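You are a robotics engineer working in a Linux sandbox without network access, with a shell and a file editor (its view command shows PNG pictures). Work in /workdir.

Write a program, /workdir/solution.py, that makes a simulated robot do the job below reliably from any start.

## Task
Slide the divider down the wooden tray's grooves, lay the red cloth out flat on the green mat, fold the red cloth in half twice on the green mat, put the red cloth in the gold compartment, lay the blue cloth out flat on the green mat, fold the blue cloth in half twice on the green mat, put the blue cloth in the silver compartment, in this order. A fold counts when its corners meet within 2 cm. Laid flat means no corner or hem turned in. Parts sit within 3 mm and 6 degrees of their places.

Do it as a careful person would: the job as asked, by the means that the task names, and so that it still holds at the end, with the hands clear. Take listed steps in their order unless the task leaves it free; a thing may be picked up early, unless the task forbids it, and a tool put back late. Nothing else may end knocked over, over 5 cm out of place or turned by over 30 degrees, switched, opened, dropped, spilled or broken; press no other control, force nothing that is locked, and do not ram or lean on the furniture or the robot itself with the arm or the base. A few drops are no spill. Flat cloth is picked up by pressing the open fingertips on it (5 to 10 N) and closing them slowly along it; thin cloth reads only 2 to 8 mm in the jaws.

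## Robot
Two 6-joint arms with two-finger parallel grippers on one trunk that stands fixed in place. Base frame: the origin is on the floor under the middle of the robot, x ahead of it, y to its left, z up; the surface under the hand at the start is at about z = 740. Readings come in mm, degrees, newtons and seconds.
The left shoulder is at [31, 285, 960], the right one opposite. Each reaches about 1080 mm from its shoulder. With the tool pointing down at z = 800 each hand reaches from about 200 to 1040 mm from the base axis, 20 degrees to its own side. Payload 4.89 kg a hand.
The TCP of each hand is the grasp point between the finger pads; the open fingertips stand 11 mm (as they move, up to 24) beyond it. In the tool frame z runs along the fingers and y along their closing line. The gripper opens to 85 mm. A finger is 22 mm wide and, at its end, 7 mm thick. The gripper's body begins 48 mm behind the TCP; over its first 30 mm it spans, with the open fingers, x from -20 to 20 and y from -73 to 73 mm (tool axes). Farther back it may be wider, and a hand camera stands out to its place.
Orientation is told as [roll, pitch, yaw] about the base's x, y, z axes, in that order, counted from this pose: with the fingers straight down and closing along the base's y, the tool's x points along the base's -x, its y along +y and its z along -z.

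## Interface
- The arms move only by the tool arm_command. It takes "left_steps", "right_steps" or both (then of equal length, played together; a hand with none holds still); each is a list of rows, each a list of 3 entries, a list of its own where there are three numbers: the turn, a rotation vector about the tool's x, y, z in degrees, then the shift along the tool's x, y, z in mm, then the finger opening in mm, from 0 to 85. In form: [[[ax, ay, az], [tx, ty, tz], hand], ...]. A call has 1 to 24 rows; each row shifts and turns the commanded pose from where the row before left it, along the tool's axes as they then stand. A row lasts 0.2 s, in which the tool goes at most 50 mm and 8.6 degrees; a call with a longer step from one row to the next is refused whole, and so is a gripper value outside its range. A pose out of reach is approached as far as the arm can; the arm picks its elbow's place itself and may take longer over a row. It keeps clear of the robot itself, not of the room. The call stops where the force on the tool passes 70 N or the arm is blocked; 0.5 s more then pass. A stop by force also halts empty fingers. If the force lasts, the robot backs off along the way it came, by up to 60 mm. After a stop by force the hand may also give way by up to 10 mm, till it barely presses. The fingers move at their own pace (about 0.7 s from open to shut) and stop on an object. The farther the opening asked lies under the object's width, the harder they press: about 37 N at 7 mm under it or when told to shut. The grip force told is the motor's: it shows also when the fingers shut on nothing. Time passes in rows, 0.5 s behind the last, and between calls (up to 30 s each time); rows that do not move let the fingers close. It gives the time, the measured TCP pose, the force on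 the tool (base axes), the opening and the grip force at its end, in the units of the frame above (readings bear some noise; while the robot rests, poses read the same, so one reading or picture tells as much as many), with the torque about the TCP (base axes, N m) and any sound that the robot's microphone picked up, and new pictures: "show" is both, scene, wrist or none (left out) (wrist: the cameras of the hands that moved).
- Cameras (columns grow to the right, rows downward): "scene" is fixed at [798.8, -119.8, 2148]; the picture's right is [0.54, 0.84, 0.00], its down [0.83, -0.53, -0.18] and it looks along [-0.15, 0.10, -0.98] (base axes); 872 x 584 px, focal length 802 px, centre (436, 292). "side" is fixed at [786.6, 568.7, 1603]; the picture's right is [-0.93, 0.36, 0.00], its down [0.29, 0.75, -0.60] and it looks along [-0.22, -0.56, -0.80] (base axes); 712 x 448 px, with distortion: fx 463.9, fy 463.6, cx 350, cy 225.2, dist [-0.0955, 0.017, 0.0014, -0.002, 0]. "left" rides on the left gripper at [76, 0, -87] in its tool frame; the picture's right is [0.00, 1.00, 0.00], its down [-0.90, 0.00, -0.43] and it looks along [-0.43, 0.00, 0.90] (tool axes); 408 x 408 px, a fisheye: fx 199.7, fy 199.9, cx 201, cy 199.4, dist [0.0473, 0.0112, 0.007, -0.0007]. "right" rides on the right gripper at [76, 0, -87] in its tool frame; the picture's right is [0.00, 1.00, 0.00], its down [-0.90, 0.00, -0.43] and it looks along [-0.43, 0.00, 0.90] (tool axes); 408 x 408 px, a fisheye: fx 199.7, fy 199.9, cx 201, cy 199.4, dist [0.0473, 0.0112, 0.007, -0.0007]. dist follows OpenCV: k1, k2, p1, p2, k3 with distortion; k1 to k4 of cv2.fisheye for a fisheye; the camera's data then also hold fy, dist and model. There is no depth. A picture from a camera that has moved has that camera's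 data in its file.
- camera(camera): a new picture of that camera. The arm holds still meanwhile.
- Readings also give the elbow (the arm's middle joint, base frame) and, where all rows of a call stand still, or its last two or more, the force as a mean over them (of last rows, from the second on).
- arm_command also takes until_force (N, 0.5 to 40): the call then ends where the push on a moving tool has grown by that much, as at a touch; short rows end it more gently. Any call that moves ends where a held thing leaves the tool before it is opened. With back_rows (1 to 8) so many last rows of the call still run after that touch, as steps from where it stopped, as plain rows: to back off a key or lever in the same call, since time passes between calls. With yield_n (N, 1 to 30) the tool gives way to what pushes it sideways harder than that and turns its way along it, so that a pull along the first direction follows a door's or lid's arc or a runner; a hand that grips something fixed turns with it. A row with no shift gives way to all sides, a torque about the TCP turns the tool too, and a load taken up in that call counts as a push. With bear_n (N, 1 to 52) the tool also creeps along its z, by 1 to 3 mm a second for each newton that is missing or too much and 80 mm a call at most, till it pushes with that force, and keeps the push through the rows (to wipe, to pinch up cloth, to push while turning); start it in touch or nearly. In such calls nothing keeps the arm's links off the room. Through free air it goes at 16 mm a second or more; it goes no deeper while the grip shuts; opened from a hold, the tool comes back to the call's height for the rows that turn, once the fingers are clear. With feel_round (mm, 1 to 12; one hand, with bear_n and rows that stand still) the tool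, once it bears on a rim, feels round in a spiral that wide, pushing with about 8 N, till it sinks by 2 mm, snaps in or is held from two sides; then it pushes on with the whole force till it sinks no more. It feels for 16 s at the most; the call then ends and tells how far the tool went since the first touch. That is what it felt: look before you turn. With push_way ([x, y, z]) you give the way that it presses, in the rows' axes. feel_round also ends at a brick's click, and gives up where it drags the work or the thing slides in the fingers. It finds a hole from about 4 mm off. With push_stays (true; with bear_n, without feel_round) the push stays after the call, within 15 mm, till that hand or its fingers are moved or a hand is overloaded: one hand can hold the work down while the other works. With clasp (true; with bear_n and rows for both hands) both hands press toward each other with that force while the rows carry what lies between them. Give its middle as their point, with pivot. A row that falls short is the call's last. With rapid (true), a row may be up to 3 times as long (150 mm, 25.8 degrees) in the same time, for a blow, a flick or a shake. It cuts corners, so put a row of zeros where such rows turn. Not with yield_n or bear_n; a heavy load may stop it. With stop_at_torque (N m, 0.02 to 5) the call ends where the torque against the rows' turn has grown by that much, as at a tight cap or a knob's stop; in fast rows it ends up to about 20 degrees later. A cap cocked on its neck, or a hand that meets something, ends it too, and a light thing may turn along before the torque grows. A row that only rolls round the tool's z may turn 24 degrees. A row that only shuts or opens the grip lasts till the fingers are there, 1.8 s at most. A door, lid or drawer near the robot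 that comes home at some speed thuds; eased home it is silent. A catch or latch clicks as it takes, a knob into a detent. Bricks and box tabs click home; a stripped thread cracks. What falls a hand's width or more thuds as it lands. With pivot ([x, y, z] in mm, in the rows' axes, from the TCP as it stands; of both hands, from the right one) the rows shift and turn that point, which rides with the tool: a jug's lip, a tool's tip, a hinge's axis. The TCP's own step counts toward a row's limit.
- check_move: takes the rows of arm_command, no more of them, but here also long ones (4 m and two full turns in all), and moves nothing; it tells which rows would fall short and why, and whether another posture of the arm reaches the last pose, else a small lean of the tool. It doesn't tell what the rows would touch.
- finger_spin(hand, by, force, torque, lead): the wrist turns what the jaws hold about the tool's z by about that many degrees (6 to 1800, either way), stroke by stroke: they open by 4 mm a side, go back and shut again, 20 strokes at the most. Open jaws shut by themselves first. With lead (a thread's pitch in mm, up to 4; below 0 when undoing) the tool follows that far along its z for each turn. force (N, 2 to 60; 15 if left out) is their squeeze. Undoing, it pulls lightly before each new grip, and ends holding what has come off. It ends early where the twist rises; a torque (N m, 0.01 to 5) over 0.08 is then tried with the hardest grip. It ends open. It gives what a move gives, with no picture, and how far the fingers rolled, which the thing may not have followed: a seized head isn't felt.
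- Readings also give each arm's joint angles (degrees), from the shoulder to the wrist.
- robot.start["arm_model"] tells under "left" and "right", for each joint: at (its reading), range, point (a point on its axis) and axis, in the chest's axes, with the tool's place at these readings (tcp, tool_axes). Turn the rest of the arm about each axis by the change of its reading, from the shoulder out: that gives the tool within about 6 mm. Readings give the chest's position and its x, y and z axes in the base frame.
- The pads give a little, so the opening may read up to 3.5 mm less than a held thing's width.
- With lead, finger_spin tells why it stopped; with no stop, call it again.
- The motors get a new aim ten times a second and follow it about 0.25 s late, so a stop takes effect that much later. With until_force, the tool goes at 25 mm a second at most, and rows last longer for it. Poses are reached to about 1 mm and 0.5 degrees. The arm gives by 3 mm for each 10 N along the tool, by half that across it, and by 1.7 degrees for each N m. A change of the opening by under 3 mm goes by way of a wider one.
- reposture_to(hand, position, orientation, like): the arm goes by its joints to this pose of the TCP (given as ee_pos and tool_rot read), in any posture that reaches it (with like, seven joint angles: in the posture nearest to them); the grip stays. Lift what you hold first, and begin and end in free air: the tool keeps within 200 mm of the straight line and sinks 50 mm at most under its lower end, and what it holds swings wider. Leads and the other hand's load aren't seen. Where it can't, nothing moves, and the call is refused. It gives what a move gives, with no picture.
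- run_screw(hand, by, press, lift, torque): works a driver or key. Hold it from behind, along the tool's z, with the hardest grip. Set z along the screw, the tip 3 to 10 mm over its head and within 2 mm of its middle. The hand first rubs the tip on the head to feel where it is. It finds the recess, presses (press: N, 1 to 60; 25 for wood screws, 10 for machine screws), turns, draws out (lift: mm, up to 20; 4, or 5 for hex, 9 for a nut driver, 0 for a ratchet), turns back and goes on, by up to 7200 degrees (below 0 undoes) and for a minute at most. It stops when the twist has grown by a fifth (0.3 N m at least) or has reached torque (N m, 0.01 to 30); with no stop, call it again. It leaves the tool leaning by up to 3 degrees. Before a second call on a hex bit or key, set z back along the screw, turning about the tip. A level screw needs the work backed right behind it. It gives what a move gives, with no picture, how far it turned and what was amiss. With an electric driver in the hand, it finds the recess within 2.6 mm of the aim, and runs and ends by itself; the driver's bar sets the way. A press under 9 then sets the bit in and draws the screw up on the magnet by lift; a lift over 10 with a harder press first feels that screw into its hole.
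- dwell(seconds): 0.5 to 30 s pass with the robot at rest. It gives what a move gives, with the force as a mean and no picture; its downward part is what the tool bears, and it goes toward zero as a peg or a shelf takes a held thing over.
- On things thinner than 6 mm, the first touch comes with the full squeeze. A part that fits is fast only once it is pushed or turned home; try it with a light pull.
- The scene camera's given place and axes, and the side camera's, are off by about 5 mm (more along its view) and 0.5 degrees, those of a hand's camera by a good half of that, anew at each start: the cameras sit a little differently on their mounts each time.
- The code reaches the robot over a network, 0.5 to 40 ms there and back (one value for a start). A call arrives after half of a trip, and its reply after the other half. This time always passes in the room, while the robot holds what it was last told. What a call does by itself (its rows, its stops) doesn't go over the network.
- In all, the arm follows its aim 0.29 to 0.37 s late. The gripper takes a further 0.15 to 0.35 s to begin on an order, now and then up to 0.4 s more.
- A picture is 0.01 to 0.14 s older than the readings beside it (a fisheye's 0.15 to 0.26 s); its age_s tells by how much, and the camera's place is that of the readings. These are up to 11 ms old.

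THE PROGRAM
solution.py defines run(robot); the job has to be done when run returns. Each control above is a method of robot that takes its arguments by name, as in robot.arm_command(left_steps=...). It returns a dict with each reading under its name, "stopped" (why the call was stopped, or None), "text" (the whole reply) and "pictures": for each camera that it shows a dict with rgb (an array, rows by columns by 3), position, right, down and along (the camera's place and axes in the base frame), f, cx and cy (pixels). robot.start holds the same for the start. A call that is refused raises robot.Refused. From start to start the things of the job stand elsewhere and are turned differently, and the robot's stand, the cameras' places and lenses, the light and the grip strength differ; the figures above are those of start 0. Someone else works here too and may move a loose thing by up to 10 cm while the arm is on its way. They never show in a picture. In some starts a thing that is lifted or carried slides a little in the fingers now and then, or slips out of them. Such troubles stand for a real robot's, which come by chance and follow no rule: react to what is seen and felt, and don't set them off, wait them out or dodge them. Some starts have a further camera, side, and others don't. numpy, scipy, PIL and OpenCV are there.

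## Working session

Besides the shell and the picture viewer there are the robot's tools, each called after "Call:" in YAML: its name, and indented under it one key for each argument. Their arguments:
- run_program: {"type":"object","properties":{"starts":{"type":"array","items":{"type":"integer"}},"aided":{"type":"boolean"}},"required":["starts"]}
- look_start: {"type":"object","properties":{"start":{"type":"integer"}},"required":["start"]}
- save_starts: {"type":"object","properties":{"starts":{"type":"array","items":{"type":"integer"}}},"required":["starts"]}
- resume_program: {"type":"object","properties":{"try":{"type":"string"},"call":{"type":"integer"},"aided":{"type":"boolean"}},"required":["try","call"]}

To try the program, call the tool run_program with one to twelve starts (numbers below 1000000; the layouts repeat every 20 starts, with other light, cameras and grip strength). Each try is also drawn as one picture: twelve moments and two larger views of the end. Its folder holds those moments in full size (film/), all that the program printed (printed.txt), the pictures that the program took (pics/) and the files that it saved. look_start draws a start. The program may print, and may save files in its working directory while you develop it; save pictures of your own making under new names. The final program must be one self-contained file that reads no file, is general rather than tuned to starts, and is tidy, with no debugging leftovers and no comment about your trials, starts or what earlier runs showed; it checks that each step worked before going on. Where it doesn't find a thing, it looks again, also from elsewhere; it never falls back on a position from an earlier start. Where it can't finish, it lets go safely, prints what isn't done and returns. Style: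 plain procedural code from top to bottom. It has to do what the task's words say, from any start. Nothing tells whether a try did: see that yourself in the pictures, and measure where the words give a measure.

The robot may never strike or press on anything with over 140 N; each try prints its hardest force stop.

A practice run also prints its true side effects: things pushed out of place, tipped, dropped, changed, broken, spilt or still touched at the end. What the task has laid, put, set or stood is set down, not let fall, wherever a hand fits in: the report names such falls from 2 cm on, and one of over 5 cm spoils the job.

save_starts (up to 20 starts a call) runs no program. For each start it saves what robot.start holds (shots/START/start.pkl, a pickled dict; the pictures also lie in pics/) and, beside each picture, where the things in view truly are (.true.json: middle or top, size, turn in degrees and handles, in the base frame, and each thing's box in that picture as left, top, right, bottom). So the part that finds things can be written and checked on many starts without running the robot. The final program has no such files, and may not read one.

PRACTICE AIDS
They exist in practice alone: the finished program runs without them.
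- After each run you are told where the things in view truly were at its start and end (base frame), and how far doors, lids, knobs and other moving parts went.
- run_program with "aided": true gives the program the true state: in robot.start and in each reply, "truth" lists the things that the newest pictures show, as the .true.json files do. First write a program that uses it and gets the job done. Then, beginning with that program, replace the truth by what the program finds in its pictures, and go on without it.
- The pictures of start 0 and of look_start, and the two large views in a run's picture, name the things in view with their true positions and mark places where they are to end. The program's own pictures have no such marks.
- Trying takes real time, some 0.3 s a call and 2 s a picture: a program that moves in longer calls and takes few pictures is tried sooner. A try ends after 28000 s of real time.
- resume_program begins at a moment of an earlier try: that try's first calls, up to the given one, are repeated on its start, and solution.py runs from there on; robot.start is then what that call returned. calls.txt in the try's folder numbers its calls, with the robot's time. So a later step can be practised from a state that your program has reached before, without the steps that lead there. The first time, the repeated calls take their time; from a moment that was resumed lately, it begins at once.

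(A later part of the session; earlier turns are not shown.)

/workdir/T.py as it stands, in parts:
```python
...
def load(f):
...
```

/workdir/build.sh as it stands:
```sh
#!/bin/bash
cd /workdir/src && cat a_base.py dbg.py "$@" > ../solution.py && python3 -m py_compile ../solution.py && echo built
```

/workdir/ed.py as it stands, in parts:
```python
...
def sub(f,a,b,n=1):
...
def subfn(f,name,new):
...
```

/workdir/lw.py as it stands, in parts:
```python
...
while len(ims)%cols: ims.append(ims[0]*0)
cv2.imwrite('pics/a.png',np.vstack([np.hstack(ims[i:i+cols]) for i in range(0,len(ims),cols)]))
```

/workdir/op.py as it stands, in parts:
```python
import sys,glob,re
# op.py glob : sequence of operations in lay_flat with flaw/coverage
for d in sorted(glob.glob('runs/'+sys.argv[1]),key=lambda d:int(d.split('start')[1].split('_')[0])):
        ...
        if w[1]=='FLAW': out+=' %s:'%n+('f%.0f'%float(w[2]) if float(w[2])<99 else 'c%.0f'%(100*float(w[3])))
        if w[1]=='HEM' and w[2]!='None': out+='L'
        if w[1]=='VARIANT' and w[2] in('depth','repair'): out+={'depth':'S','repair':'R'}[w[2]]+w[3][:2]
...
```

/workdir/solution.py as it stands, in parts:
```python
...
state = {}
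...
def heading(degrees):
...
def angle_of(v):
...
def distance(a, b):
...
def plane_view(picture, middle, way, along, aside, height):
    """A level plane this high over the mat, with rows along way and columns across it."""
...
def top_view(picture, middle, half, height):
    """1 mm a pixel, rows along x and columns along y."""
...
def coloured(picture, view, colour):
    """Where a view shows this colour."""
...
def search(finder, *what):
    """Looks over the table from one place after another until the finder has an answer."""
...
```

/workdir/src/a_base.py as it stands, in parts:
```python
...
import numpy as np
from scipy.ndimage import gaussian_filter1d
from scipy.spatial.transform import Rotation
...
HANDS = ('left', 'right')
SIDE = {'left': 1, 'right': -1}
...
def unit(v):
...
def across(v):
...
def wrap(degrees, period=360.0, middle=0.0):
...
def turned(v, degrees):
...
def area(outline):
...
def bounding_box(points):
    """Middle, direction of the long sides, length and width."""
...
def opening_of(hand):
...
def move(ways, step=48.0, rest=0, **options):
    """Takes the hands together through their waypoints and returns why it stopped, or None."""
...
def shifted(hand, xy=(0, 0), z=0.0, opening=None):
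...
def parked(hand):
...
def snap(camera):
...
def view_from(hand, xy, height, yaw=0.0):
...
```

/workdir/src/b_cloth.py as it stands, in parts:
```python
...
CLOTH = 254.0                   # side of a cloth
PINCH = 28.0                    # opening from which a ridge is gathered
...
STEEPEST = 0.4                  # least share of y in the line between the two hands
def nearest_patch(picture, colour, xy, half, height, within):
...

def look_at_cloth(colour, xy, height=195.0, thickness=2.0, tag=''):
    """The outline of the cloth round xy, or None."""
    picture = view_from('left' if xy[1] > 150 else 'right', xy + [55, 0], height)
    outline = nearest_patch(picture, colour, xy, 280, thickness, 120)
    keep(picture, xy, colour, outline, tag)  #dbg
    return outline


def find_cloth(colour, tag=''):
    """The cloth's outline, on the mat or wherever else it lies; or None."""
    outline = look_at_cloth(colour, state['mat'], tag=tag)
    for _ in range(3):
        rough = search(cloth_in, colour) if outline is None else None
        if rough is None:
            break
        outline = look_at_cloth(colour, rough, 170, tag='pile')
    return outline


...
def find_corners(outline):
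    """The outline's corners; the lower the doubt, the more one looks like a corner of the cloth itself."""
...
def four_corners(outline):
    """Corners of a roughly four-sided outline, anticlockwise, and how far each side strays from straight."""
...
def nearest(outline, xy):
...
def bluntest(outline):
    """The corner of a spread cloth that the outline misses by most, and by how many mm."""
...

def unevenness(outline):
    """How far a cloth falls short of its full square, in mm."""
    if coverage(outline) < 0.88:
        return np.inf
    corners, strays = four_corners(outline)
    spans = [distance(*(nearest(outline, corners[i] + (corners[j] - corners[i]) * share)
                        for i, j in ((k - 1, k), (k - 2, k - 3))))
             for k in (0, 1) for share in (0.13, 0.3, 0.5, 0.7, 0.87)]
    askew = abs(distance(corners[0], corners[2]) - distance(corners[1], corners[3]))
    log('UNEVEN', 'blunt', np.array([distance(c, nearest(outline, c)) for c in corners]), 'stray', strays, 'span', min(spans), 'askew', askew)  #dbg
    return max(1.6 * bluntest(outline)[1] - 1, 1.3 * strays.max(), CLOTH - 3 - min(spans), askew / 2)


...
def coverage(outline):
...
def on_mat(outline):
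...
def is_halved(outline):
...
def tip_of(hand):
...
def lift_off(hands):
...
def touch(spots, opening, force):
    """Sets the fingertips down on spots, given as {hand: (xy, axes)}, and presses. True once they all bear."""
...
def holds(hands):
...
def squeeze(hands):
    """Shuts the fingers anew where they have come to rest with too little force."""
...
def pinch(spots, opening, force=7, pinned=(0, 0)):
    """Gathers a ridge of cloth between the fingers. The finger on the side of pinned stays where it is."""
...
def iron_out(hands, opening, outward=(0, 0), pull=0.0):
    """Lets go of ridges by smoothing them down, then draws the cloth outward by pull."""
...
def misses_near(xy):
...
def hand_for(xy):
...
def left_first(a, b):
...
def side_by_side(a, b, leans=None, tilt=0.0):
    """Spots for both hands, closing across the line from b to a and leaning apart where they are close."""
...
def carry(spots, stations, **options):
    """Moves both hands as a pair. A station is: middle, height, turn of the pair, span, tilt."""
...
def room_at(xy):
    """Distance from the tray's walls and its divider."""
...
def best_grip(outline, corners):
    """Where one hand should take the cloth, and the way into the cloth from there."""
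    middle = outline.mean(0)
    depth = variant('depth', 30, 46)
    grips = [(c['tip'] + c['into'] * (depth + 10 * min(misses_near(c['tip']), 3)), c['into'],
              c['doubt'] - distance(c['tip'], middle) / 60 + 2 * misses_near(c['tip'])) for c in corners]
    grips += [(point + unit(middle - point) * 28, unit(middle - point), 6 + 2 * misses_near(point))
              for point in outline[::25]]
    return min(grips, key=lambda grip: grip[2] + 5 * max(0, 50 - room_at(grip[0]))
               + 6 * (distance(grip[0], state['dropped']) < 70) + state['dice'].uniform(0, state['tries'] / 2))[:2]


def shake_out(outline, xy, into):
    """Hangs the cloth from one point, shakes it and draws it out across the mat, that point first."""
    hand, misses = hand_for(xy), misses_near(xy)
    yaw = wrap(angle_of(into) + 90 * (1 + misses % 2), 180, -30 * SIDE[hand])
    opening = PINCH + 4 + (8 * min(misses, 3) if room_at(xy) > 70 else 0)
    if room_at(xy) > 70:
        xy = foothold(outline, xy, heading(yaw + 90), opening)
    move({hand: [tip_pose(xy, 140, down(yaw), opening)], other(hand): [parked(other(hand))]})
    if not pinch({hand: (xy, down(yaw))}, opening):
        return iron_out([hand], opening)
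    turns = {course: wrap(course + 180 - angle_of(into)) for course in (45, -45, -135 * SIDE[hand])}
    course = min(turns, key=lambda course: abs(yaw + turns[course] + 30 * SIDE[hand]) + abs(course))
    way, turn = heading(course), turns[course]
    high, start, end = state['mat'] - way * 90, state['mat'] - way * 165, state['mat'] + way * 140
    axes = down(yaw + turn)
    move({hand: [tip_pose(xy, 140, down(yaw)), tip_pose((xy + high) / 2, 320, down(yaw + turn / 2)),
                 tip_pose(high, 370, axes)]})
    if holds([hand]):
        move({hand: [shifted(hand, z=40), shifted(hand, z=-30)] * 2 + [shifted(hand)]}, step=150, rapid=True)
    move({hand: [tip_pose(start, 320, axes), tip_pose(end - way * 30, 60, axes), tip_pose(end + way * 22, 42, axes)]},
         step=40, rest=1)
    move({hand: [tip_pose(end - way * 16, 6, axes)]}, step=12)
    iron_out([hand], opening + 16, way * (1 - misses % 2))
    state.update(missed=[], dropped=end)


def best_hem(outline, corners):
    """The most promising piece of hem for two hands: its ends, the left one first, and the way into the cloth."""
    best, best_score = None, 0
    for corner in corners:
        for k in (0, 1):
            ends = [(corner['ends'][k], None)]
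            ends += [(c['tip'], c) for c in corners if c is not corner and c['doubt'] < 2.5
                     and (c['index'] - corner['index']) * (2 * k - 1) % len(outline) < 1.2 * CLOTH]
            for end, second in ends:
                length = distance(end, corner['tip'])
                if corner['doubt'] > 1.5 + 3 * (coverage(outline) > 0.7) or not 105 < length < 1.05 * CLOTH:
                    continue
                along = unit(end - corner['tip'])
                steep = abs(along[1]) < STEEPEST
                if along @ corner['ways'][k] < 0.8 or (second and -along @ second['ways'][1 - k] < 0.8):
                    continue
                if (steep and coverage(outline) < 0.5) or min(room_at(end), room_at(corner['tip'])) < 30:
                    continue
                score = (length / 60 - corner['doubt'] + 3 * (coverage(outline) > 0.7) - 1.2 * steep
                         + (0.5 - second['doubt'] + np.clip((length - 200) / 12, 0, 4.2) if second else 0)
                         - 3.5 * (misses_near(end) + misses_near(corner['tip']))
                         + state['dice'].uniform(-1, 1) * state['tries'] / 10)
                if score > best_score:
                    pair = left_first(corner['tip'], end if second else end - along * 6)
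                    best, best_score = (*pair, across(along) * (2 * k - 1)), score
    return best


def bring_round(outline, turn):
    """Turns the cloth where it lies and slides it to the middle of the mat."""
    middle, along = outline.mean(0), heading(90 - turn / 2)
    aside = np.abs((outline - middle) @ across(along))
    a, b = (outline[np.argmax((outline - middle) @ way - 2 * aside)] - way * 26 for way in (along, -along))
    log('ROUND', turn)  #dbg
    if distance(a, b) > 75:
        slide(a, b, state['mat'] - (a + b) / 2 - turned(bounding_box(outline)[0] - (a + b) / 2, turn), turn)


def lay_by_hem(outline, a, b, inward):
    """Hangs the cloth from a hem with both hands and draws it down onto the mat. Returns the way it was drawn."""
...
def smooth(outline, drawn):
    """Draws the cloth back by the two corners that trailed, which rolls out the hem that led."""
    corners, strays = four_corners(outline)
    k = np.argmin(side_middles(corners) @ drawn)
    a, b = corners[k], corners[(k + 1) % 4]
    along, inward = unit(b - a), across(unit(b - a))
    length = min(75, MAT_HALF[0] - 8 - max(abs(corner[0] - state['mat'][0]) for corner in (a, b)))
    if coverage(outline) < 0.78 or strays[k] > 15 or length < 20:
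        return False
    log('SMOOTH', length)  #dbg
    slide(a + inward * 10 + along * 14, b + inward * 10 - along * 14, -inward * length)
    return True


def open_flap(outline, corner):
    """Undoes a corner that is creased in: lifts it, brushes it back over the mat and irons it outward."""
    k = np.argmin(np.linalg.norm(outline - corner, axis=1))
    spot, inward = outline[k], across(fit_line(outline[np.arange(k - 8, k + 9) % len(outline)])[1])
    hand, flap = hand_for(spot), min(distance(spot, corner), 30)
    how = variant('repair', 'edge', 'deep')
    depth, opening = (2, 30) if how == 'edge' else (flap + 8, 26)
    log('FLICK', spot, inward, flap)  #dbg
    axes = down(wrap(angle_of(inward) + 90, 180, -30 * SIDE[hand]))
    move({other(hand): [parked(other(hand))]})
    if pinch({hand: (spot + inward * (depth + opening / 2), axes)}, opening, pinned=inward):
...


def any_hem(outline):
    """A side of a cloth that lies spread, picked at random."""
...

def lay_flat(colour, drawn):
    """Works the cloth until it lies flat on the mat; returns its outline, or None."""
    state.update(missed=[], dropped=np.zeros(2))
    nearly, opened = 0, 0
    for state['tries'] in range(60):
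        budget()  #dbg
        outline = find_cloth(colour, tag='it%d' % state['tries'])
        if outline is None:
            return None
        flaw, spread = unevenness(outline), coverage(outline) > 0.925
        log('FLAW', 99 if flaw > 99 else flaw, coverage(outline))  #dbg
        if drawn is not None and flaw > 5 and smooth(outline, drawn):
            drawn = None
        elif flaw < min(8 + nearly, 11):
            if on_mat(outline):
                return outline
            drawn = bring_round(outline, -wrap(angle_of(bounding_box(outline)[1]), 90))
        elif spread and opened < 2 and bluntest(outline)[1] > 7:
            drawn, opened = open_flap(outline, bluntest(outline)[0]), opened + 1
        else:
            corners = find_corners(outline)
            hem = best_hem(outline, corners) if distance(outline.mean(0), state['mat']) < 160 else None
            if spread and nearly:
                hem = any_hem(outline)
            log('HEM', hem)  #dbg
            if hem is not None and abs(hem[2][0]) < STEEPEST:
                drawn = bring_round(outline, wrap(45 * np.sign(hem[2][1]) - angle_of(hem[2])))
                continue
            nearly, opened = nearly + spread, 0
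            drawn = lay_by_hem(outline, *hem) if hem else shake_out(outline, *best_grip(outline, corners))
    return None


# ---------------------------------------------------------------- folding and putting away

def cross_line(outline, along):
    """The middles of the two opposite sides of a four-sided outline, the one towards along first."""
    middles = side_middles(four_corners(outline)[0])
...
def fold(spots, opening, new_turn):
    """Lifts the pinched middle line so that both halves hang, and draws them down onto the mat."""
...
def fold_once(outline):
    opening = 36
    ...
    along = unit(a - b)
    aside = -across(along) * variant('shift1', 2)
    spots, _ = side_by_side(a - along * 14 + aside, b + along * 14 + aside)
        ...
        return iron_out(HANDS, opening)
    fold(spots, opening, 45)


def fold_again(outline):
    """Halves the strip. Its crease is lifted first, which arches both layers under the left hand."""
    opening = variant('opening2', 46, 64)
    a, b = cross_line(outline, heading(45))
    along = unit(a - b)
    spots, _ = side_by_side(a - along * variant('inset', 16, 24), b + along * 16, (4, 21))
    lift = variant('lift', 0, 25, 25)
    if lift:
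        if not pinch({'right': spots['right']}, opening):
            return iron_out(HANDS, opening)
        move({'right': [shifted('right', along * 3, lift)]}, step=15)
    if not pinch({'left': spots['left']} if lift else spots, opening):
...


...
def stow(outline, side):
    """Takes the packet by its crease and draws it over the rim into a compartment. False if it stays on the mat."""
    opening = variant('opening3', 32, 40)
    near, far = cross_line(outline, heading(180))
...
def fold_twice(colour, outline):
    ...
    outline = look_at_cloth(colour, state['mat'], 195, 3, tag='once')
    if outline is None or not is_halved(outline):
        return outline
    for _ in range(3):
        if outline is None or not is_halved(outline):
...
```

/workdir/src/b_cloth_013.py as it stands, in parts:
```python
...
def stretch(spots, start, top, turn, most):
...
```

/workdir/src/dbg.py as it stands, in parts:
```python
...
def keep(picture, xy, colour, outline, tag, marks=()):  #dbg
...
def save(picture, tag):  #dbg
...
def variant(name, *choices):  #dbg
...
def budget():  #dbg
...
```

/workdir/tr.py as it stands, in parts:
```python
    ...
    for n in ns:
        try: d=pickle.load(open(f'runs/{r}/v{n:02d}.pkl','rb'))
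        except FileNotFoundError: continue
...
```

```bash
cd /workdir; ./build.sh c_tray.py b_cloth.py e13.py; cat > pc.py <<'EOF'
import sys,pickle,cv2,numpy as np,glob,re
exec(open('solution.py').read().split('def get_ready')[0])
def log(*a): pass
state['z']=741.0
for d in sorted(glob.glob('runs/02[01]_*')+glob.glob('runs/019_*')):
    L=open(d+'/log.txt').read().splitlines()
    for i,l in enumerate(L):
        w=l.split()
        if len(w)>3 and w[1]=='LOOK' and w[3]=='pile':
            n=int(w[2]); v=pickle.load(open(d+'/v%02d.pkl'%n,'rb'))
            o=nearest_patch(v['pic'],v['colour'],v['xy'],280,2,120)
            if o is None or o.mean(0)[1]>-200: continue
            m=o.mean(0)
            j=next(k for k in range(i,len(L)) if ' PINCH' in L[k] or k==len(L)-1)
            try: p=np.array(eval(re.search(r' p(\[.*?\])',L[j-1])[1]))[:2]-m
            except Exception: continue
            nxt=next((x.split() for x in L[j:] if ' LOOK ' in x and 'area' in x),None)
            cs=sorted(find_corners(o),key=lambda c:c['doubt']-distance(c['tip'],m)/60)[:3]
            print(d[5:],v['colour'],'grip',np.round(p).astype(int),'->c%.0f'%(float(nxt[5])/254**2*100) if nxt else '',' | '.join('%s d%.1f r%.0f'%(np.round(c['tip']-m).astype(int),c['doubt'],distance(c['tip'],m)) for c in cs))
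EOF
python3 pc.py | sort -k2,2 -s
```

```text
built
019_start1 blue grip [ 30 -55] ->c47 [ 46 -76] d-0.3 r89 | [-73   5] d-0.4 r73 | [52 76] d1.5 r92
019_start10 blue grip [-51 -12] ->c26 [-73   5] d-0.6 r73 | [ 47 -75] d-0.0 r89 | [51 76] d1.6 r91
019_start10 blue grip [36 56] ->c31 [-72   7] d0.5 r72 | [50 80] d1.3 r94 | [ 51 -70] d3.5 r87
019_start3 blue grip [ 32 -53] ->c31 [-73   5] d-0.5 r73 | [ 47 -75] d-0.2 r89 | [51 76] d1.4 r92
019_start6 blue grip [ 30 -53] ->c44 [ 47 -76] d-0.3 r89 | [-73   5] d-0.4 r73 | [52 75] d1.2 r91
019_start9 blue grip [ 30 -52] ->c54 [ 46 -76] d-0.4 r89 | [-73   5] d-0.5 r73 | [51 76] d1.0 r91
020_start10 blue grip [ 31 -53] ->c48 [ 47 -76] d-0.7 r89 | [-73   5] d-0.7 r73 | [51 76] d1.5 r92
020_start3 blue grip [ 31 -53] ->c41 [ 46 -76] d-0.5 r89 | [-73   5] d-0.4 r73 | [51 75] d1.2 r91
020_start8 blue grip [-47 -13] ->c45 [-73   5] d-0.7 r73 | [ 46 -75] d0.3 r88 | [51 75] d1.2 r91
020_start9 blue grip [-51 -16] ->c41 [ 46 -76] d-0.4 r89 | [-73   5] d-0.6 r73 | [52 76] d1.8 r92
021_start1 blue grip [ 28 -53] ->c49 [ 46 -76] d-0.2 r89 | [-73   5] d-0.4 r74 | [51 76] d1.1 r92
021_start10 blue grip [-36 -24] ->c28 [-73   5] d-0.5 r73 | [ 47 -75] d-0.2 r88 | [51 75] d1.7 r91
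021_start11 blue grip [ 20 -38] ->c43 [ 46 -76] d-0.3 r89 | [-73   6] d-0.4 r73 | [51 75] d1.6 r91
021_start2 blue grip [-36 -25] ->c51 [ 46 -75] d-0.3 r88 | [-72   5] d-0.5 r72 | [52 74] d1.7 r91
021_start6 blue grip [ 21 -38] ->c42 [ 47 -76] d-0.7 r89 | [-73   5] d-0.4 r73 | [51 76] d1.2 r92
019_start0 red grip [ 40 -31] ->c43 [ 3 80] d1.2 r80 | [ 59 -48] d1.4 r77 | [ -2 -70] d1.9 r70
019_start1 red grip [20 59] ->c42 [ 59 -49] d0.7 r77 | [ 3 80] d1.5 r80 | [ -2 -70] d1.5 r70
019_start10 red grip [22 61] ->c61 [ 3 80] d1.1 r80 | [ 60 -48] d1.1 r77 | [ -1 -70] d1.6 r70
019_start11 red grip [ 38 -31] ->c46 [ 59 -50] d1.3 r77 | [ 4 80] d1.5 r80 | [ -2 -70] d1.9 r70
019_start3 red grip [ 40 -31] ->c39 [ 59 -49] d0.6 r77 | [ 3 80] d1.3 r80 | [ -2 -70] d1.7 r70
019_start4 red grip [ 39 -30] ->c32 [ 3 79] d1.0 r79 | [ 59 -49] d1.1 r76 | [40 85] d1.8 r94
019_start5 red grip [21 60] ->c36 [ 2 79] d1.0 r79 | [38 85] d1.7 r93 | [ 59 -49] d1.5 r76
019_start6 red grip [ 40 -31] ->c41 [ 60 -50] d1.3 r78 | [ 3 79] d1.5 r80 | [ -1 -70] d1.8 r70
019_start7 red grip [ 40 -30] ->c34 [ 59 -49] d0.9 r77 | [ 3 80] d1.5 r80 | [ -2 -70] d1.7 r70
019_start8 red grip [ 40 -30] ->c36 [ 60 -49] d1.1 r77 | [ 3 80] d1.3 r80 | [ -2 -71] d2.2 r71
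019_start9 red grip [23 60] ->c34 [ 4 80] d1.2 r80 | [ 59 -49] d1.4 r76 | [ -2 -70] d1.7 r70
020_start1 red grip [ 38 -31] ->c40 [ 59 -49] d1.2 r76 | [ 3 79] d1.5 r80 | [ -2 -70] d1.6 r70
020_start10 red grip [ 39 -29] ->c29 [ 59 -48] d1.7 r76 | [ 3 80] d2.0 r80 | [ -1 -70] d1.9 r70
020_start11 red grip [ 39 -30] ->c45 [ 58 -50] d0.5 r76 | [ -2 -70] d1.5 r70 | [ 4 79] d2.0 r79
020_start2 red grip [ 40 -31] ->c38 [ 60 -51] d1.3 r78 | [ 2 80] d1.4 r80 | [ -2 -71] d1.3 r71
020_start4 red grip [-24 -49] ->c44 [ -2 -70] d1.2 r70 | [ 3 79] d1.4 r79 | [39 85] d2.0 r94
020_start6 red grip [ 40 -31] ->c43 [ -2 -70] d1.1 r70 | [ 3 80] d1.4 r80 | [ 60 -48] d1.6 r77
020_start7 red grip [ 38 -30] ->c38 [ 59 -49] d0.6 r77 | [ 3 79] d1.3 r79 | [ -2 -70] d1.7 r70
020_start8 red grip [ 39 -30] ->c37 [ 60 -49] d1.3 r77 | [ 3 79] d1.7 r79 | [ -2 -70] d1.8 r70
020_start9 red grip [ 38 -29] ->c36 [ 58 -49] d0.5 r76 | [ 4 79] d1.2 r79 | [ -2 -69] d1.5 r70
021_start0 red grip [ 25 -19] ->c29 [ 60 -48] d0.9 r77 | [ 3 80] d1.2 r80 | [ -2 -70] d2.0 r70
021_start10 red grip [23 59] ->c57 [ 3 80] d1.2 r80 | [ 59 -49] d1.3 r77 | [ -1 -70] d1.5 r70
021_start5 red grip [26 57] ->c60 [ 3 80] d1.0 r80 | [ 58 -49] d1.2 r76 | [38 85] d2.0 r93
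021_start7 red grip [ 27 -19] ->c35 [ 60 -49] d1.2 r77 | [ 3 80] d1.3 r80 | [-68  16] d2.1 r70
021_start8 red grip [ 26 -18] ->c36 [ 60 -48] d0.9 r77 | [ 3 80] d1.1 r80 | [ -2 -70] d1.5 r70
021_start9 red grip [24 57] ->c60 [ 59 -49] d0.8 r77 | [ 4 79] d1.2 r79 | [ -2 -70] d1.9 r70
```

```bash
cd /workdir; cat > pz.py <<'EOF'
import sys,pickle,cv2,numpy as np
exec(open('solution.py').read().split('def get_ready')[0])
def log(*a): pass
state['z']=741.0; ims=[]
for r,n in (('021_start9',2),('021_start8',2),('021_start11',18),('021_start2',12)):
    v=pickle.load(open(f'runs/{r}/v{n:02d}.pkl','rb')); o=nearest_patch(v['pic'],v['colour'],v['xy'],280,2,120); m=o.mean(0)
    s=np.linspace(-105,105,460); im=plane_view(v['pic'],m,heading(0),s,s,2)
    im=(255*np.clip(im/255*1.3,0,1)**0.8)[:,:,::-1].astype(np.uint8).copy()
    for c in find_corners(o):
        q=((c['tip']-m)*460/210+230)[::-1].astype(int); cv2.circle(im,tuple(int(x) for x in q),4,(0,255,255),1); cv2.putText(im,'%.1f'%c['doubt'],(int(q[0])-10,int(q[1])-6),0,0.5,(0,255,255),1)
    ims.append(im)
cv2.imwrite('pics/a.png',np.hstack(ims))
EOF
python3 pz.py
```

```text
(no output)
```

View /workdir/pics/a.png

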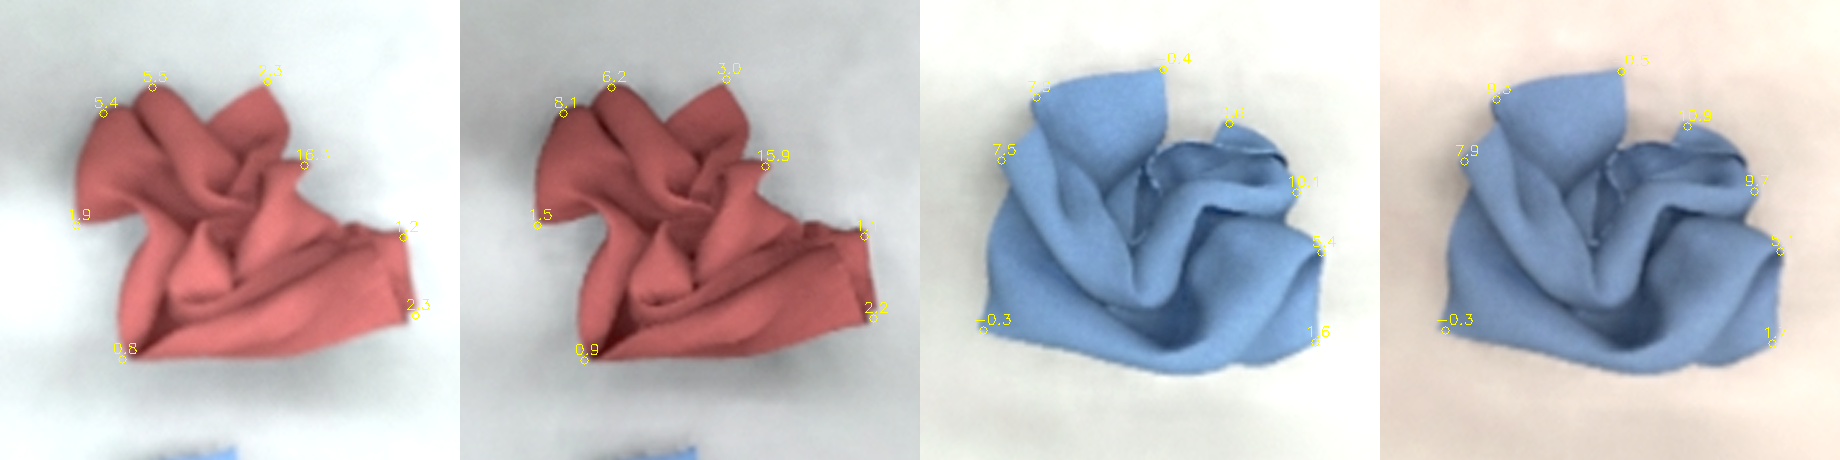

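```bash
cd /workdir; cat > pr.py <<'EOF'
import sys,pickle,cv2,numpy as np,glob,re
exec(open('solution.py').read().split('def get_ready')[0])
def log(*a): pass
state['z']=741.0
def creases(picture, xy, colour, thickness=2):
    view = top_view(picture, xy, 280, thickness)
    inside = cv2.erode(coloured(picture, view, colour).astype(np.uint8), np.ones((7, 7))).astype(np.float32)
    shade = np.log(cv2.GaussianBlur(view.sum(2), (0, 0), 1.0) + 20)
    def blur(im, s): return cv2.GaussianBlur(im * inside, (0, 0), s) / (cv2.GaussianBlur(inside, (0, 0), s) + 1e-6)
    return 100 * blur(np.abs(shade - blur(shade, 5)), 10)
if __name__=='__main__':
  for d in sorted(glob.glob('runs/02[01]_*')):
    L=open(d+'/log.txt').read().splitlines()
    for i,l in enumerate(L):
        w=l.split()
        if len(w)>3 and w[1]=='LOOK' and w[3]=='pile':
            n=int(w[2]); v=pickle.load(open(d+'/v%02d.pkl'%n,'rb'))
            o=nearest_patch(v['pic'],v['colour'],v['xy'],280,2,120)
            if o is None or o.mean(0)[1]>-200: continue
            m=o.mean(0); R=creases(v['pic'],v['xy'],v['colour'])
            cs=sorted(sorted(find_corners(o),key=lambda c:c['doubt'])[:5],key=lambda c:angle_of(c['tip']-m))
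            print(d[5:],v['colour'],' | '.join('%s d%.1f R%.1f'%(np.round(c['tip']-m).astype(int),c['doubt'],R[tuple(np.round(c['tip']+c['into']*30-v['xy']+280).astype(int))]) for c in cs if c['doubt']<3.5))
EOF
python3 pr.py | sort -k2,2 -s | cut -c1-170 | awk 'NR%2'
```

```text
020_start10 blue [ 47 -76] d-0.7 R4.7 | [51 76] d1.5 R4.6 | [-73   5] d-0.7 R2.5
020_start8 blue [ 46 -75] d0.3 R4.6 | [51 75] d1.2 R4.5 | [-73   5] d-0.7 R2.5
021_start1 blue [ 46 -76] d-0.2 R4.4 | [51 76] d1.1 R4.7 | [-73   5] d-0.4 R2.5
021_start10 blue [-90  -8] d-0.7 R1.6 | [-66 -51] d2.3 R2.8 | [ 59 -81] d0.6 R4.5 | [46 90] d1.2 R5.4
021_start2 blue [ 46 -75] d-0.3 R4.6 | [52 74] d1.7 R4.6 | [-72   5] d-0.5 R2.5
020_start0 red [ -2 -71] d2.0 R5.1 | [ 59 -49] d1.1 R15.9 | [40 84] d3.0 R3.7 | [ 3 80] d1.3 R3.8 | [-69  17] d3.0 R9.0
020_start10 red [ -1 -70] d1.9 R4.9 | [ 59 -48] d1.7 R15.5 | [38 85] d2.4 R3.4 | [ 3 80] d2.0 R3.5 | [-69  16] d2.9 R7.5
020_start2 red [ -2 -71] d1.3 R4.8 | [ 60 -51] d1.3 R17.0 | [ 2 80] d1.4 R3.6 | [-70  17] d3.0 R7.9
020_start4 red [ -2 -70] d1.2 R5.0 | [ 59 -49] d1.7 R17.6 | [39 85] d2.0 R3.5 | [ 3 79] d1.4 R3.5 | [-68  16] d2.2 R7.3
020_start6 red [ -2 -70] d1.1 R5.3 | [ 60 -48] d1.6 R18.2 | [40 84] d3.2 R3.4 | [ 3 80] d1.4 R3.6 | [-69  17] d2.8 R7.1
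020_start8 red [-67 -31] d3.0 R8.3 | [ -2 -70] d1.8 R5.0 | [ 60 -49] d1.3 R18.0 | [ 3 79] d1.7 R4.0 | [-68  16] d2.2 R8.5
021_start0 red [ -2 -70] d2.0 R4.9 | [ 60 -48] d0.9 R16.7 | [40 84] d3.5 R3.7 | [ 3 80] d1.2 R3.7 | [-68  16] d2.5 R7.9
021_start10 red [ -1 -70] d1.5 R5.0 | [ 59 -49] d1.3 R15.6 | [39 85] d2.6 R3.5 | [ 3 80] d1.2 R3.6 | [-68  16] d2.9 R7.5
021_start2 red [ -1 -71] d1.8 R4.9 | [ 60 -51] d1.9 R17.2 | [40 86] d2.7 R3.4 | [ 3 81] d1.1 R3.6 | [-69  17] d2.2 R6.8
021_start4 red [ -2 -70] d1.9 R4.7 | [ 59 -49] d1.2 R16.4 | [39 85] d3.4 R3.5 | [ 3 79] d1.2 R3.6 | [-68  17] d2.8 R7.1
021_start6 red [ -1 -71] d2.0 R5.1 | [ 60 -49] d1.0 R16.7 | [41 84] d2.7 R3.6 | [ 3 80] d1.4 R3.6 | [-68  16] d2.1 R7.6
021_start8 red [ -2 -70] d1.5 R5.3 | [ 60 -48] d0.9 R17.3 | [40 84] d2.2 R3.7 | [ 3 80] d1.1 R3.9 | [-69  16] d3.0 R7.8
```

```bash
cd /workdir; cp src/b_cloth.py src/b_cloth_021.py; cat ed.py; cat > /tmp/e.py <<'EOF'
import sys; sys.path.insert(0,'/workdir')
from ed import sub, subfn
F='b_cloth.py'
subfn(F,'look_at_cloth','''def crease_map(picture, xy, colour, thickness):
    """How sharply light and shade alternate on the cloth, as a top view in per cent."""
    view = top_view(picture, xy, 280, thickness)
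    inside = cv2.erode(coloured(picture, view, colour).astype(np.float32), np.ones((7, 7)))
    shade = np.log(cv2.GaussianBlur(view.sum(2), (0, 0), 1) + 20)
    mean = gaussian_filter(shade * inside, 5) / (gaussian_filter(inside, 5) + 1e-6)
    return 100 * gaussian_filter(np.abs(shade - mean) * inside, 10) / (gaussian_filter(inside, 10) + 1e-6)


def roughness(xy):
    """How much more creased than plain cloth the last look showed this place."""
    creases, middle = state['creases']
    return max(0, creases[tuple(np.clip(xy - middle + 280, 0, 560).astype(int))] - 5)


def look_at_cloth(colour, xy, height=195.0, thickness=2.0, tag=''):
    """The outline of the cloth round xy, or None."""
    picture = view_from('left' if xy[1] > 150 else 'right', xy + [55, 0], height)
    outline = nearest_patch(picture, colour, xy, 280, thickness, 120)
    state['creases'] = crease_map(picture, xy, colour, thickness), xy
    keep(picture, xy, colour, outline, tag)  #dbg
    return outline
''')
sub('a_base.py','import gaussian_filter1d','import gaussian_filter, gaussian_filter1d')
subfn(F,'unevenness','''def chords(outline):
    """Lines across a spread cloth: by how much each is too short, and its two ends."""
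    corners = four_corners(outline)[0]
    lines = [[nearest(outline, corners[i] + (corners[j] - corners[i]) * share) for i, j in ((k - 1, k), (k - 2, k - 3))]
             for k in (0, 1) for share in (0.08, 0.29, 0.5, 0.71, 0.92)]
    askew = distance(corners[0], corners[2]) - distance(corners[1], corners[3])
    return ([(CLOTH - 3 - distance(a, b), a, b) for a, b in lines]
            + [(abs(askew) / 2, *(nearest(outline, corner) for corner in corners[int(askew > 0)::2]))])


def unevenness(outline):
    """How far a cloth falls short of its full square, in mm."""
    if coverage(outline) < 0.88:
        return np.inf
    corners, strays = four_corners(outline)
    log('UNEVEN', 'blunt', np.array([distance(c, nearest(outline, c)) for c in corners]), 'stray', strays, 'short', np.array([c[0] for c in chords(outline)]))  #dbg
    return max(1.6 * bluntest(outline)[1] - 1, 1.3 * strays.max(), *(line[0] for line in chords(outline)))
''')
subfn(F,'pinch','''def pinch(spots, opening, force=7, pinned=(0, 0), drag=(0, 0)):
    """Gathers a ridge of cloth between the fingers, while the hands drag the cloth over the mat.
    The finger on the side of pinned stays where it is."""
    if not touch(spots, opening, force):
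        state['missed'] += [xy for xy, _ in spots.values()]
        log('PINCH', 'no touch')  #dbg
        return False
    log('MOMENT', [(state['reply'][h + '_moment'], state['reply'][h + '_wrist_force']) for h in spots])  #dbg
    stages = [*np.linspace(opening, 0, round(opening / 5.5) + 1)[0 if any(drag) else 1:], 0, 0]
    shifts = [np.multiply(pinned, (opening - stage) / 2) + np.multiply(drag, (k + 1) / len(stages))
              for k, stage in enumerate(stages)]
    move({h: [shifted(h, shift, opening=stage) for shift, stage in zip(shifts, stages)] for h in spots}, bear_n=force)
    if max(opening_of(h) for h in spots) > 3.2:
        move({h: [shifted(h, z=3)] for h in spots}, rest=3)
    squeeze(spots)
    log('PINCH', [opening_of(h) for h in spots], [round(state['reply'][h + '_gripper_force']) for h in spots])  #dbg
    state['missed'] += [spots[h][0] for h in spots if not holds([h])]
    return holds(spots)
''')
sub(F,"""    depth = variant('depth', 30, 46)
    grips = [(c['tip'] + c['into'] * (depth + 10""","""    grips = [(c['tip'] + c['into'] * (30 + 10""")
sub(F,"grip[2] + 5 * max(0, 50 - room_at(grip[0]))","grip[2] + 0.3 * roughness(grip[0]) + 5 * max(0, 50 - room_at(grip[0]))")
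sub(F,"""    hand, misses = hand_for(xy), misses_near(xy)
""","""    hand, misses = hand_for(xy), misses_near(xy)
    log('SHAKE', xy, roughness(xy))  #dbg
""")
sub(F,"state.update(missed=[], dropped=end)\n\n\ndef best_hem","state.update(missed=[], dropped=end, led=np.zeros(2))\n\n\ndef best_hem")
sub(F,"""                along = unit(end - corner['tip'])
""","""                along = unit(end - corner['tip'])
                inward = across(along) * (2 * k - 1)
""")
sub(F,"""                         - 3.5 * (misses_near(end) + misses_near(corner['tip']))
""","""                         - 3.5 * (misses_near(end) + misses_near(corner['tip']))
                         - 2.5 * (inward @ state['led'] < -0.7)
                         - 0.15 * sum(roughness(xy + inward * 20) for xy in (corner['tip'] + along * 14, end - along * 14))
""")
sub(F,"(*pair, across(along) * (2 * k - 1)), score","(*pair, inward), score")
sub(F,"""    state.update(missed=[], dropped=end)
    return way""","""    state.update(missed=[], dropped=end, led=way)
    return way""")
sub(F,"""    log('ROUND', turn)  #dbg
""","""    log('ROUND', turn)  #dbg
    state['led'] = turned(state['led'], turn)
""")
sub(F,"coverage(outline) < 0.78 or strays[k] > 15","coverage(outline) < 0.68 or strays[k] > 15")
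subfn(F,'open_flap','''def stretch(outline, futile):
    """Pulls the shortest line across a spread cloth taut, which opens pleats. Returns its direction, or None."""
    corners, strays = four_corners(outline)
    if coverage(outline) < 0.68 or strays.max() > 25:
        return None
    flaps = [(corner, distance(corner, nearest(outline, corner))) for corner in corners]
    lines = [(short, *left_first(a, b)) for short, a, b in chords(outline)
             if short > 4 and distance(a, b) > 210 - 60 * abs(unit(a - b)[1])
             and all(abs(unit(a - b) @ way) < 0.9 for way in futile)
             and all(min(distance(a, xy), distance(b, xy)) > 20 + 1.5 * size for xy, size in flaps if size > 7)]
    if not lines:
        return None
    short, a, b = max(lines, key=lambda line: line[0])
    along = unit(a - b)
    log('STRETCH', short, a, b)  #dbg
    if touch({h: (xy - along * 8 * SIDE[h], parked(h)[1]) for h, xy in zip(HANDS, (a, b))}, 4, 5):
        move({h: [shifted(h, along * (short / 2 + 4) * SIDE[h])] for h in HANDS}, step=5, rest=1, bear_n=5)
        lift_off(HANDS)
    return along
''')
subfn(F,'lay_flat','''def lay_flat(colour, drawn):
    """Works the cloth until it lies flat on the mat; returns its outline, or None."""
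    state.update(missed=[], dropped=np.zeros(2), led=np.zeros(2))
    nearly, futile, pulled, before = 0, [], None, 0
    for state['tries'] in range(60):
        budget()  #dbg
        outline = find_cloth(colour, tag='it%d' % state['tries'])
        if outline is None:
            return None
        flaw, spread = unevenness(outline), coverage(outline) > 0.925
        log('FLAW', 99 if flaw > 99 else flaw, coverage(outline))  #dbg
        if pulled is not None and area(outline) < before + 250:
            futile.append(pulled)
        drawn, pulled, before, smoothed = None, None, area(outline), drawn is not None and flaw > 5 and smooth(outline, drawn)
        if smoothed:
            continue
        if flaw > 7 and (pulled := stretch(outline, futile)) is not None:
            continue
        if flaw < min(9 + nearly, 13):
            if on_mat(outline):
                return outline
            bring_round(outline, -wrap(angle_of(bounding_box(outline)[1]), 90))
            continue
        corners = find_corners(outline)
        hem = best_hem(outline, corners) if distance(outline.mean(0), state['mat']) < 160 else None
        if spread and (nearly > 1 or hem is None):
            hem = any_hem(outline)
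        log('HEM', hem)  #dbg
        if hem is not None and abs(hem[2][0]) < STEEPEST:
            turn = wrap(45 * np.sign(hem[2][1]) - angle_of(hem[2]))
            bring_round(outline, turn)
            futile = [turned(way, turn) for way in futile]
            continue
        nearly, futile = nearly + spread, []
        drawn = lay_by_hem(outline, *hem) if hem else shake_out(outline, *best_grip(outline, corners))
    return None
''')
subfn(F,'fold','''def fold(spots, opening, new_turn, goal):
    """Lifts the pinched middle line so that both halves hang, and draws them down onto the mat round goal."""
    a, b = (spots[h][0] for h in HANDS)
    middle, span, turn = (tip_of('left') + tip_of('right')) / 2, distance(a, b) - 1, angle_of(a - b) - 90
    way, hang = -heading(new_turn), (CLOTH - opening) / 2
    end = goal + way * (CLOTH / 4 - opening / 2)
    start = end - way * (hang + 75)
    carry(spots, [(middle, 40, turn, span, 0)], step=35, rest=new_turn == 0)
    if new_turn == 0: save(snap('left'), 'lifted')  #dbg
    carry(spots, [(middle, hang + 20, turn, span, 0), (start, hang + 20, new_turn, span, 0)], step=35, rest=1)
    carry(spots, [(start + way * 45, hang - 3, new_turn, span, -8), (end - way * 30, 25, new_turn, span, -34),
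                  (end, 11 + 3 * (new_turn == 0), new_turn, span, -38)], step=25, rest=1)
    move({h: [(None, None, 14), (None, None, 14), shifted(h, way * (opening / 2 + 8), 6),
              shifted(h, way * (opening / 2 + 31), 40), shifted(h, way * (opening / 2 + 31), 110)] for h in HANDS})
''')
sub(F,"variant('shift1', 2)","variant('shift1', 3)")
sub(F,"fold(spots, opening, 45)","fold(spots, opening, 45, state['mat'] + heading(45) * 25)")
subfn(F,'fold_again','''def fold_again(outline):
    """Halves the strip. It is dragged by its crease during the pinch, so that the mat can't hold the lower layer back."""
    opening = 42
    a, b = cross_line(outline, heading(45))
    along = unit(a - b)
    spots, _ = side_by_side(a - along * 16, b + along * 14, (6, 19))
    if not pinch(spots, opening, drag=-along * variant('drag', 45, 70)):
        return iron_out(HANDS, opening)
    save(snap('left'), 'pinched')  #dbg
    fold(spots, opening, 0, state['mat'])
''')
sub(F,"variant('opening3', 32, 40)","variant('opening3', 34)")
sub(F,"""    if outline is None or not is_halved(outline):
        return outline
    for _ in range(3):""","""    for _ in range(3):""")
EOF
python3 /tmp/e.py; sed -i "s/if w\[1\]=='HEM' and w\[2\]!='None': out+='L'/if w[1]=='HEM' and w[2]!='None': out+='L'\n        if w[1]=='SHAKE': out+='S'\n        if w[1]=='STRETCH': out+='t%.0f'%float(w[2])/" op.py; ./build.sh c_tray.py b_cloth.py e13.py; R=runs/016_start6; SIDE=1 python3 mock.py 0 $R/v01.pkl $R/v02.pkl runs/021_start9/v03.pkl runs/021_start9/v04.pkl runs/021_start9/v05.pkl runs/021_start9/v09.pkl runs/021_start9/v09.pkl $R/v07.pkl $R/v08.pkl $R/v09.pkl $R/v10.pkl $R/v11.pkl | head -20; ls; grep -v " move " log.txt | cut -c1-200 | head -60
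```

```text
import re
def sub(f,a,b,n=1):
    f='/workdir/src/'+f; s=open(f).read(); assert s.count(a)>=1,(f,a); assert n==0 or s.count(a)==n,(f,a,s.count(a)); open(f,'w').write(s.replace(a,b))
def subfn(f,name,new):
    f='/workdir/src/'+f; s=open(f).read(); m=re.search(r'^def %s\(.*?(?=^def |^# -----|^[A-Z_]+ = |\Z)'%name,s,re.S|re.M); assert m,name
    open(f,'w').write(s[:m.start()]+(new.strip('\n')+'\n\n\n' if new else '')+s[m.end():])
built
Not done: folding the red cloth and putting it in the gold compartment
Not done: folding the blue cloth and putting it in the silver compartment
   2.1 SEARCH mat_in left 0 [614.5, 13.0]
   5.0 MOUNT right [0.0, 0.0, 0.0]
   7.9 MOUNT left [0.0, 0.0, 0.0]
  13.1 MAT Z 740.6
  16.1 TRAY SCORE 0.9959999918937683
  16.1 SEARCH tray_in left 0 [[616.0, 330.0], [1.0, 0.0]]
  19.2 TRAY [613.4, 330.5] 0.105 [346.3, 175.1]
  19.2 LABELS [5.2, 4.2]
  22.1 LOOK 1 it0 top 800.0
  25.0 SEARCH cloth_in left 0 [551.1, -291.3]
  27.9 LOOK 2 pile area 12686.3 box [139.6, 136.4] mid [543.8, -292.2] top 800.0
  27.9 FLAW 99 0.197
  27.9 HEM None
  27.9 SHAKE [573.2, -238.2] 0
  32.7 MOMENT [[[0, 0, 0], [0, 0, 7]]]
  34.8 PINCH [1.8] [40]
  51.2 LOOK 3 it1 area 38842.3 box [231.9, 223.0] mid [668.6, 38.7] top 800.0
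  51.2 FLAW 99 0.602
T.py
__pycache__
build.sh
ce.py
cr.py
cu.py
dev
dims.py
ed.py
fl.py
fo.py
gg.py
gs.py
hz.py
li.py
ls.py
lv.py
lw.py
mo.py
mock.py
mont.py
ms.py
op.py
pc.py
pics
pk.py
pl.py
pp.py
pr.py
pv.py
pz.py
qv.py
reach.py
runs
seg.py
shots
sl.py
solution.py
sq.py
src
st.py
start0
summ.py
tb.py
tg.py
tr.py
vm.pygrep: log.txt: No such file or directory
```

```bash
cd /workdir; cat mock.py | head -50; R=runs/016_start6; SIDE=1 python3 mock.py 0 $R/v01.pkl $R/v02.pkl runs/021_start9/v03.pkl runs/021_start9/v04.pkl runs/021_start9/v05.pkl runs/021_start9/v09.pkl runs/021_start9/v09.pkl $R/v07.pkl $R/v08.pkl $R/v09.pkl $R/v10.pkl $R/v11.pkl | tail -n +21 | cut -c1-190 | head -50
```

```text
"""Kinematic stand-in: catches coding errors only. usage: mock.py start pkl..."""
import sys,os,pickle,json,glob,numpy as np,inspect,importlib.util,shutil
from scipy.spatial.transform import Rotation as Rot
F=np.diag([-1.,1,-1])
from reach import margin
class Refused(Exception): pass
class Robot:
    Refused=Refused
    def __init__(s,k,files):
        s.start=pickle.load(open(f'/workdir/shots/{k}/start.pkl','rb')); s.files=files; s.t=0
        j=json.load(open(glob.glob(f'/workdir/shots/{k}/pics/*scene.true.json')[0]))
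        s.start['truth']=j if isinstance(j,list) else j.get('things',j)
        s.p={h:np.array(s.start[h+'_ee_pos']) for h in('left','right')}; s.R={h:F.copy() for h in s.p}; s.g={h:85. for h in s.p}; s.last=s.start['pictures']['left']
    def reply(s):
        r=dict(clock=s.t,stopped=None,text='',pictures={})
        for h in s.p:
            r.update({h+'_ee_pos':s.p[h].tolist(),h+'_tool_rot':Rot.from_matrix(s.R[h]@F).as_euler('xyz',degrees=True).tolist(),h+'_opening':max(s.g[h],1.8),h+'_gripper_force':40.,h+'_wrist_force':[0,0,7],h+'_moment':[0,0,0]})
        return r
    def arm_command(s,left_steps=None,right_steps=None,**kw):
        assert not(left_steps and right_steps) or len(left_steps)==len(right_steps)
        for h,rows in(('left',left_steps),('right',right_steps)):
            assert rows is None or 0<len(rows)<=24
            for w,t,g in rows or []:
                k=3 if kw.get('rapid') else 1
                assert np.linalg.norm(w)<=8.6*k and np.linalg.norm(t)<=50*k and 0<=g<=85,(w,t,g)
                json.dumps([w,t,g,kw])
                s.p[h]=s.p[h]+s.R[h]@t; s.R[h]=s.R[h]@Rot.from_rotvec(np.radians(w)).as_matrix(); s.g[h]=g
                if margin(h,s.p[h],s.R[h])<12: print('REACH',h,s.p[h].round(),round(margin(h,s.p[h],s.R[h])),inspect.stack()[2].function,inspect.stack()[3].function)
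                if s.p[h][2]<755 and 'until_force' not in kw: print('LOW',h,s.p[h])
        s.t+=.2*len(left_steps or right_steps)+.5
        names=[f.function for f in inspect.stack()[:4]]
        r=s.reply()
        if 'feel_mat' in names and 'until_force' in kw: s.p['left'][2]=763.5; r=s.reply(); r['stopped']='force'
        if kw.get('until_force')==12: s.p['left'][2]+=6; r=s.reply(); r['stopped']='force'
        return r
    def check_move(s,**kw): return dict(text='all rows can be reached',stopped=None)
    def dwell(s,seconds): return s.reply()
    def camera(s,camera):
        s.start["x"]=0
        names=[f.function for f in inspect.stack()[:6]]
        if camera in('scene','side'): return dict(pictures={camera:s.start['pictures'][camera]},text='',stopped=None)
        if any(n.startswith('look_at_cloth') for n in names) and s.files: s.last=pickle.load(open(s.files.pop(0),'rb'))['pic']
        else:
            for n,f in (('search','s01_search_mat_in'),('look_at_tray','s03_tray'),('pick_divider','s07_divider'),('insert_divider','s08_hover'),('divider_seated','s09_final')):
                if n in names: s.last=pickle.load(open(f'/workdir/runs/011_start0/{f}.pkl','rb'))['pic']; break
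        return dict(pictures={camera:dict(s.last)},text='',stopped=None)
files=[os.path.abspath(f) for f in sys.argv[2:]]
shutil.rmtree('/tmp/mock',ignore_errors=True); os.makedirs('/tmp/mock'); os.chdir('/tmp/mock')
spec=importlib.util.spec_from_file_location('sol','/workdir/solution.py'); m=importlib.util.module_from_spec(spec); spec.loader.exec_module(m)
pk=m.pack; m.pack=lambda c,sd: pk(os.environ.get('COLOUR',c),int(os.environ.get('SIDE',sd)))
  51.2 HEM [[533.8, 95.0], [595.8, -102.7], [0.954, 0.299]]
  56.7 MOMENT [[[0, 0, 0], [0, 0, 7]], [[0, 0, 0], [0, 0, 7]]]
  58.6 PINCH [1.8, 1.8] [40, 40]
  62.2 SPAN 275.4 from 178.2
  74.8 LOOK 4 it2 area 53059.4 box [242.3, 241.5] mid [604.7, 16.2] top 800.0
  74.8 FLAW 99 0.822
  74.8 SMOOTH 54.1
  86.6 LOOK 5 it3 area 55724.1 box [253.5, 241.0] mid [649.1, 18.0] top 800.0
  86.6 FLAW 99 0.864
  86.6 STRETCH 36.4 [603.0, 117.0] [586.6, -97.0]
  96.2 LOOK 6 it4 area 56289.4 box [254.0, 244.5] mid [648.3, 15.3] top 800.0
  96.2 FLAW 99 0.872
  96.2 STRETCH 36.6 [546.4, 119.1] [539.0, -95.2]
 105.6 LOOK 7 it5 area 56289.4 box [254.0, 244.5] mid [648.3, 15.3] top 800.0
 105.6 FLAW 99 0.872
 105.6 STRETCH 8.1 [523.5, -74.6] [765.5, -95.8]
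 116.0 LOOK 8 it6 area 63664.7 box [257.6, 255.0] mid [599.9, 24.2] top 800.0
 116.0 UNEVEN blunt [0.4, 2.3, 2.7, 3.2] stray [1.1, 1.2, 2.5, 3.5] short [-4.9, -0.6, -1.6, -2.4, -4.3, 1.8, -1.6, -0.9, -0.3, -1.3, 1.4]
 116.0 FLAW 4.6 0.987
 116.0 VARIANT shift1 3
 121.1 MOMENT [[[0, 0, 0], [0, 0, 7]], [[0, 0, 0], [0, 0, 7]]]
 123.4 PINCH [1.8, 1.8] [40, 40]
 136.1 LOOK 9 once area 32901.9 box [267.8, 131.5] mid [614.2, 21.9] top 800.0
 136.1 MEASURES 126.5 260.3 stray [3.2, 1.0, 0.8, 7.8] blunt [0.2, 0.6, 1.4, 9.1] askew 3.3 sides [256.7, 123.9, 264.0, 129.3]
 136.1 VARIANT drag 70
 141.2 MOMENT [[[0, 0, 0], [0, 0, 7]], [[0, 0, 0], [0, 0, 7]]]
 143.9 PINCH [1.8, 1.8] [40, 40]
 155.8 LOOK 10 after area 16694.6 box [134.5, 130.9] mid [623.0, 12.1] top 800.0
 155.8 MEASURES 128.1 130.6 stray [6.3, 1.4, 0.5, 2.0] blunt [2.8, 7.1, 1.1, 3.3] askew 3.5 sides [131.2, 128.9, 130.1, 127.3]
 157.1 LOOK 11 again area 16233.4 box [132.7, 129.3] mid [623.0, 12.5] top 800.0
 157.1 MEASURES 126.1 128.9 stray [5.8, 1.9, 0.8, 1.6] blunt [2.2, 6.8, 0.7, 2.9] askew 4.7 sides [129.8, 127.2, 128.0, 125.0]
 163.6 TRAY [613.2, 330.4] 0.117 [345.9, 174.7]
 163.6 VARIANT opening3 34
 168.3 MOMENT [[[0, 0, 0], [0, 0, 7]], [[0, 0, 0], [0, 0, 7]]]
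 170.4 PINCH [1.8, 1.8] [40, 40]
 188.1 LOOK 12 stowed top 800.0
 191.0 LOOK 13 it0 top 800.0
 193.9 SEARCH cloth_in left 0 [551.1, -291.3]
 196.8 LOOK 14 pile area 11914.2 box [143.3, 124.8] mid [544.1, -296.7] top 800.0
 196.8 FLAW 99 0.185
 196.8 HEM None
 196.8 SHAKE [567.4, -238.6] 1.7000000476837158
 201.2 MOMENT [[[0, 0, 0], [0, 0, 7]]]
 203.3 PINCH [1.8] [40]
 218.9 LOOK 15 it1 top 800.0
 221.8 SEARCH cloth_in left 0 [551.1, -291.3]
 224.7 LOOK 16 pile area 11914.2 box [143.3, 124.8] mid [544.1, -296.7] top 800.0
 224.7 FLAW 99 0.185
 224.7 HEM None
 224.7 SHAKE [567.4, -238.6] 1.7000000476837158
```

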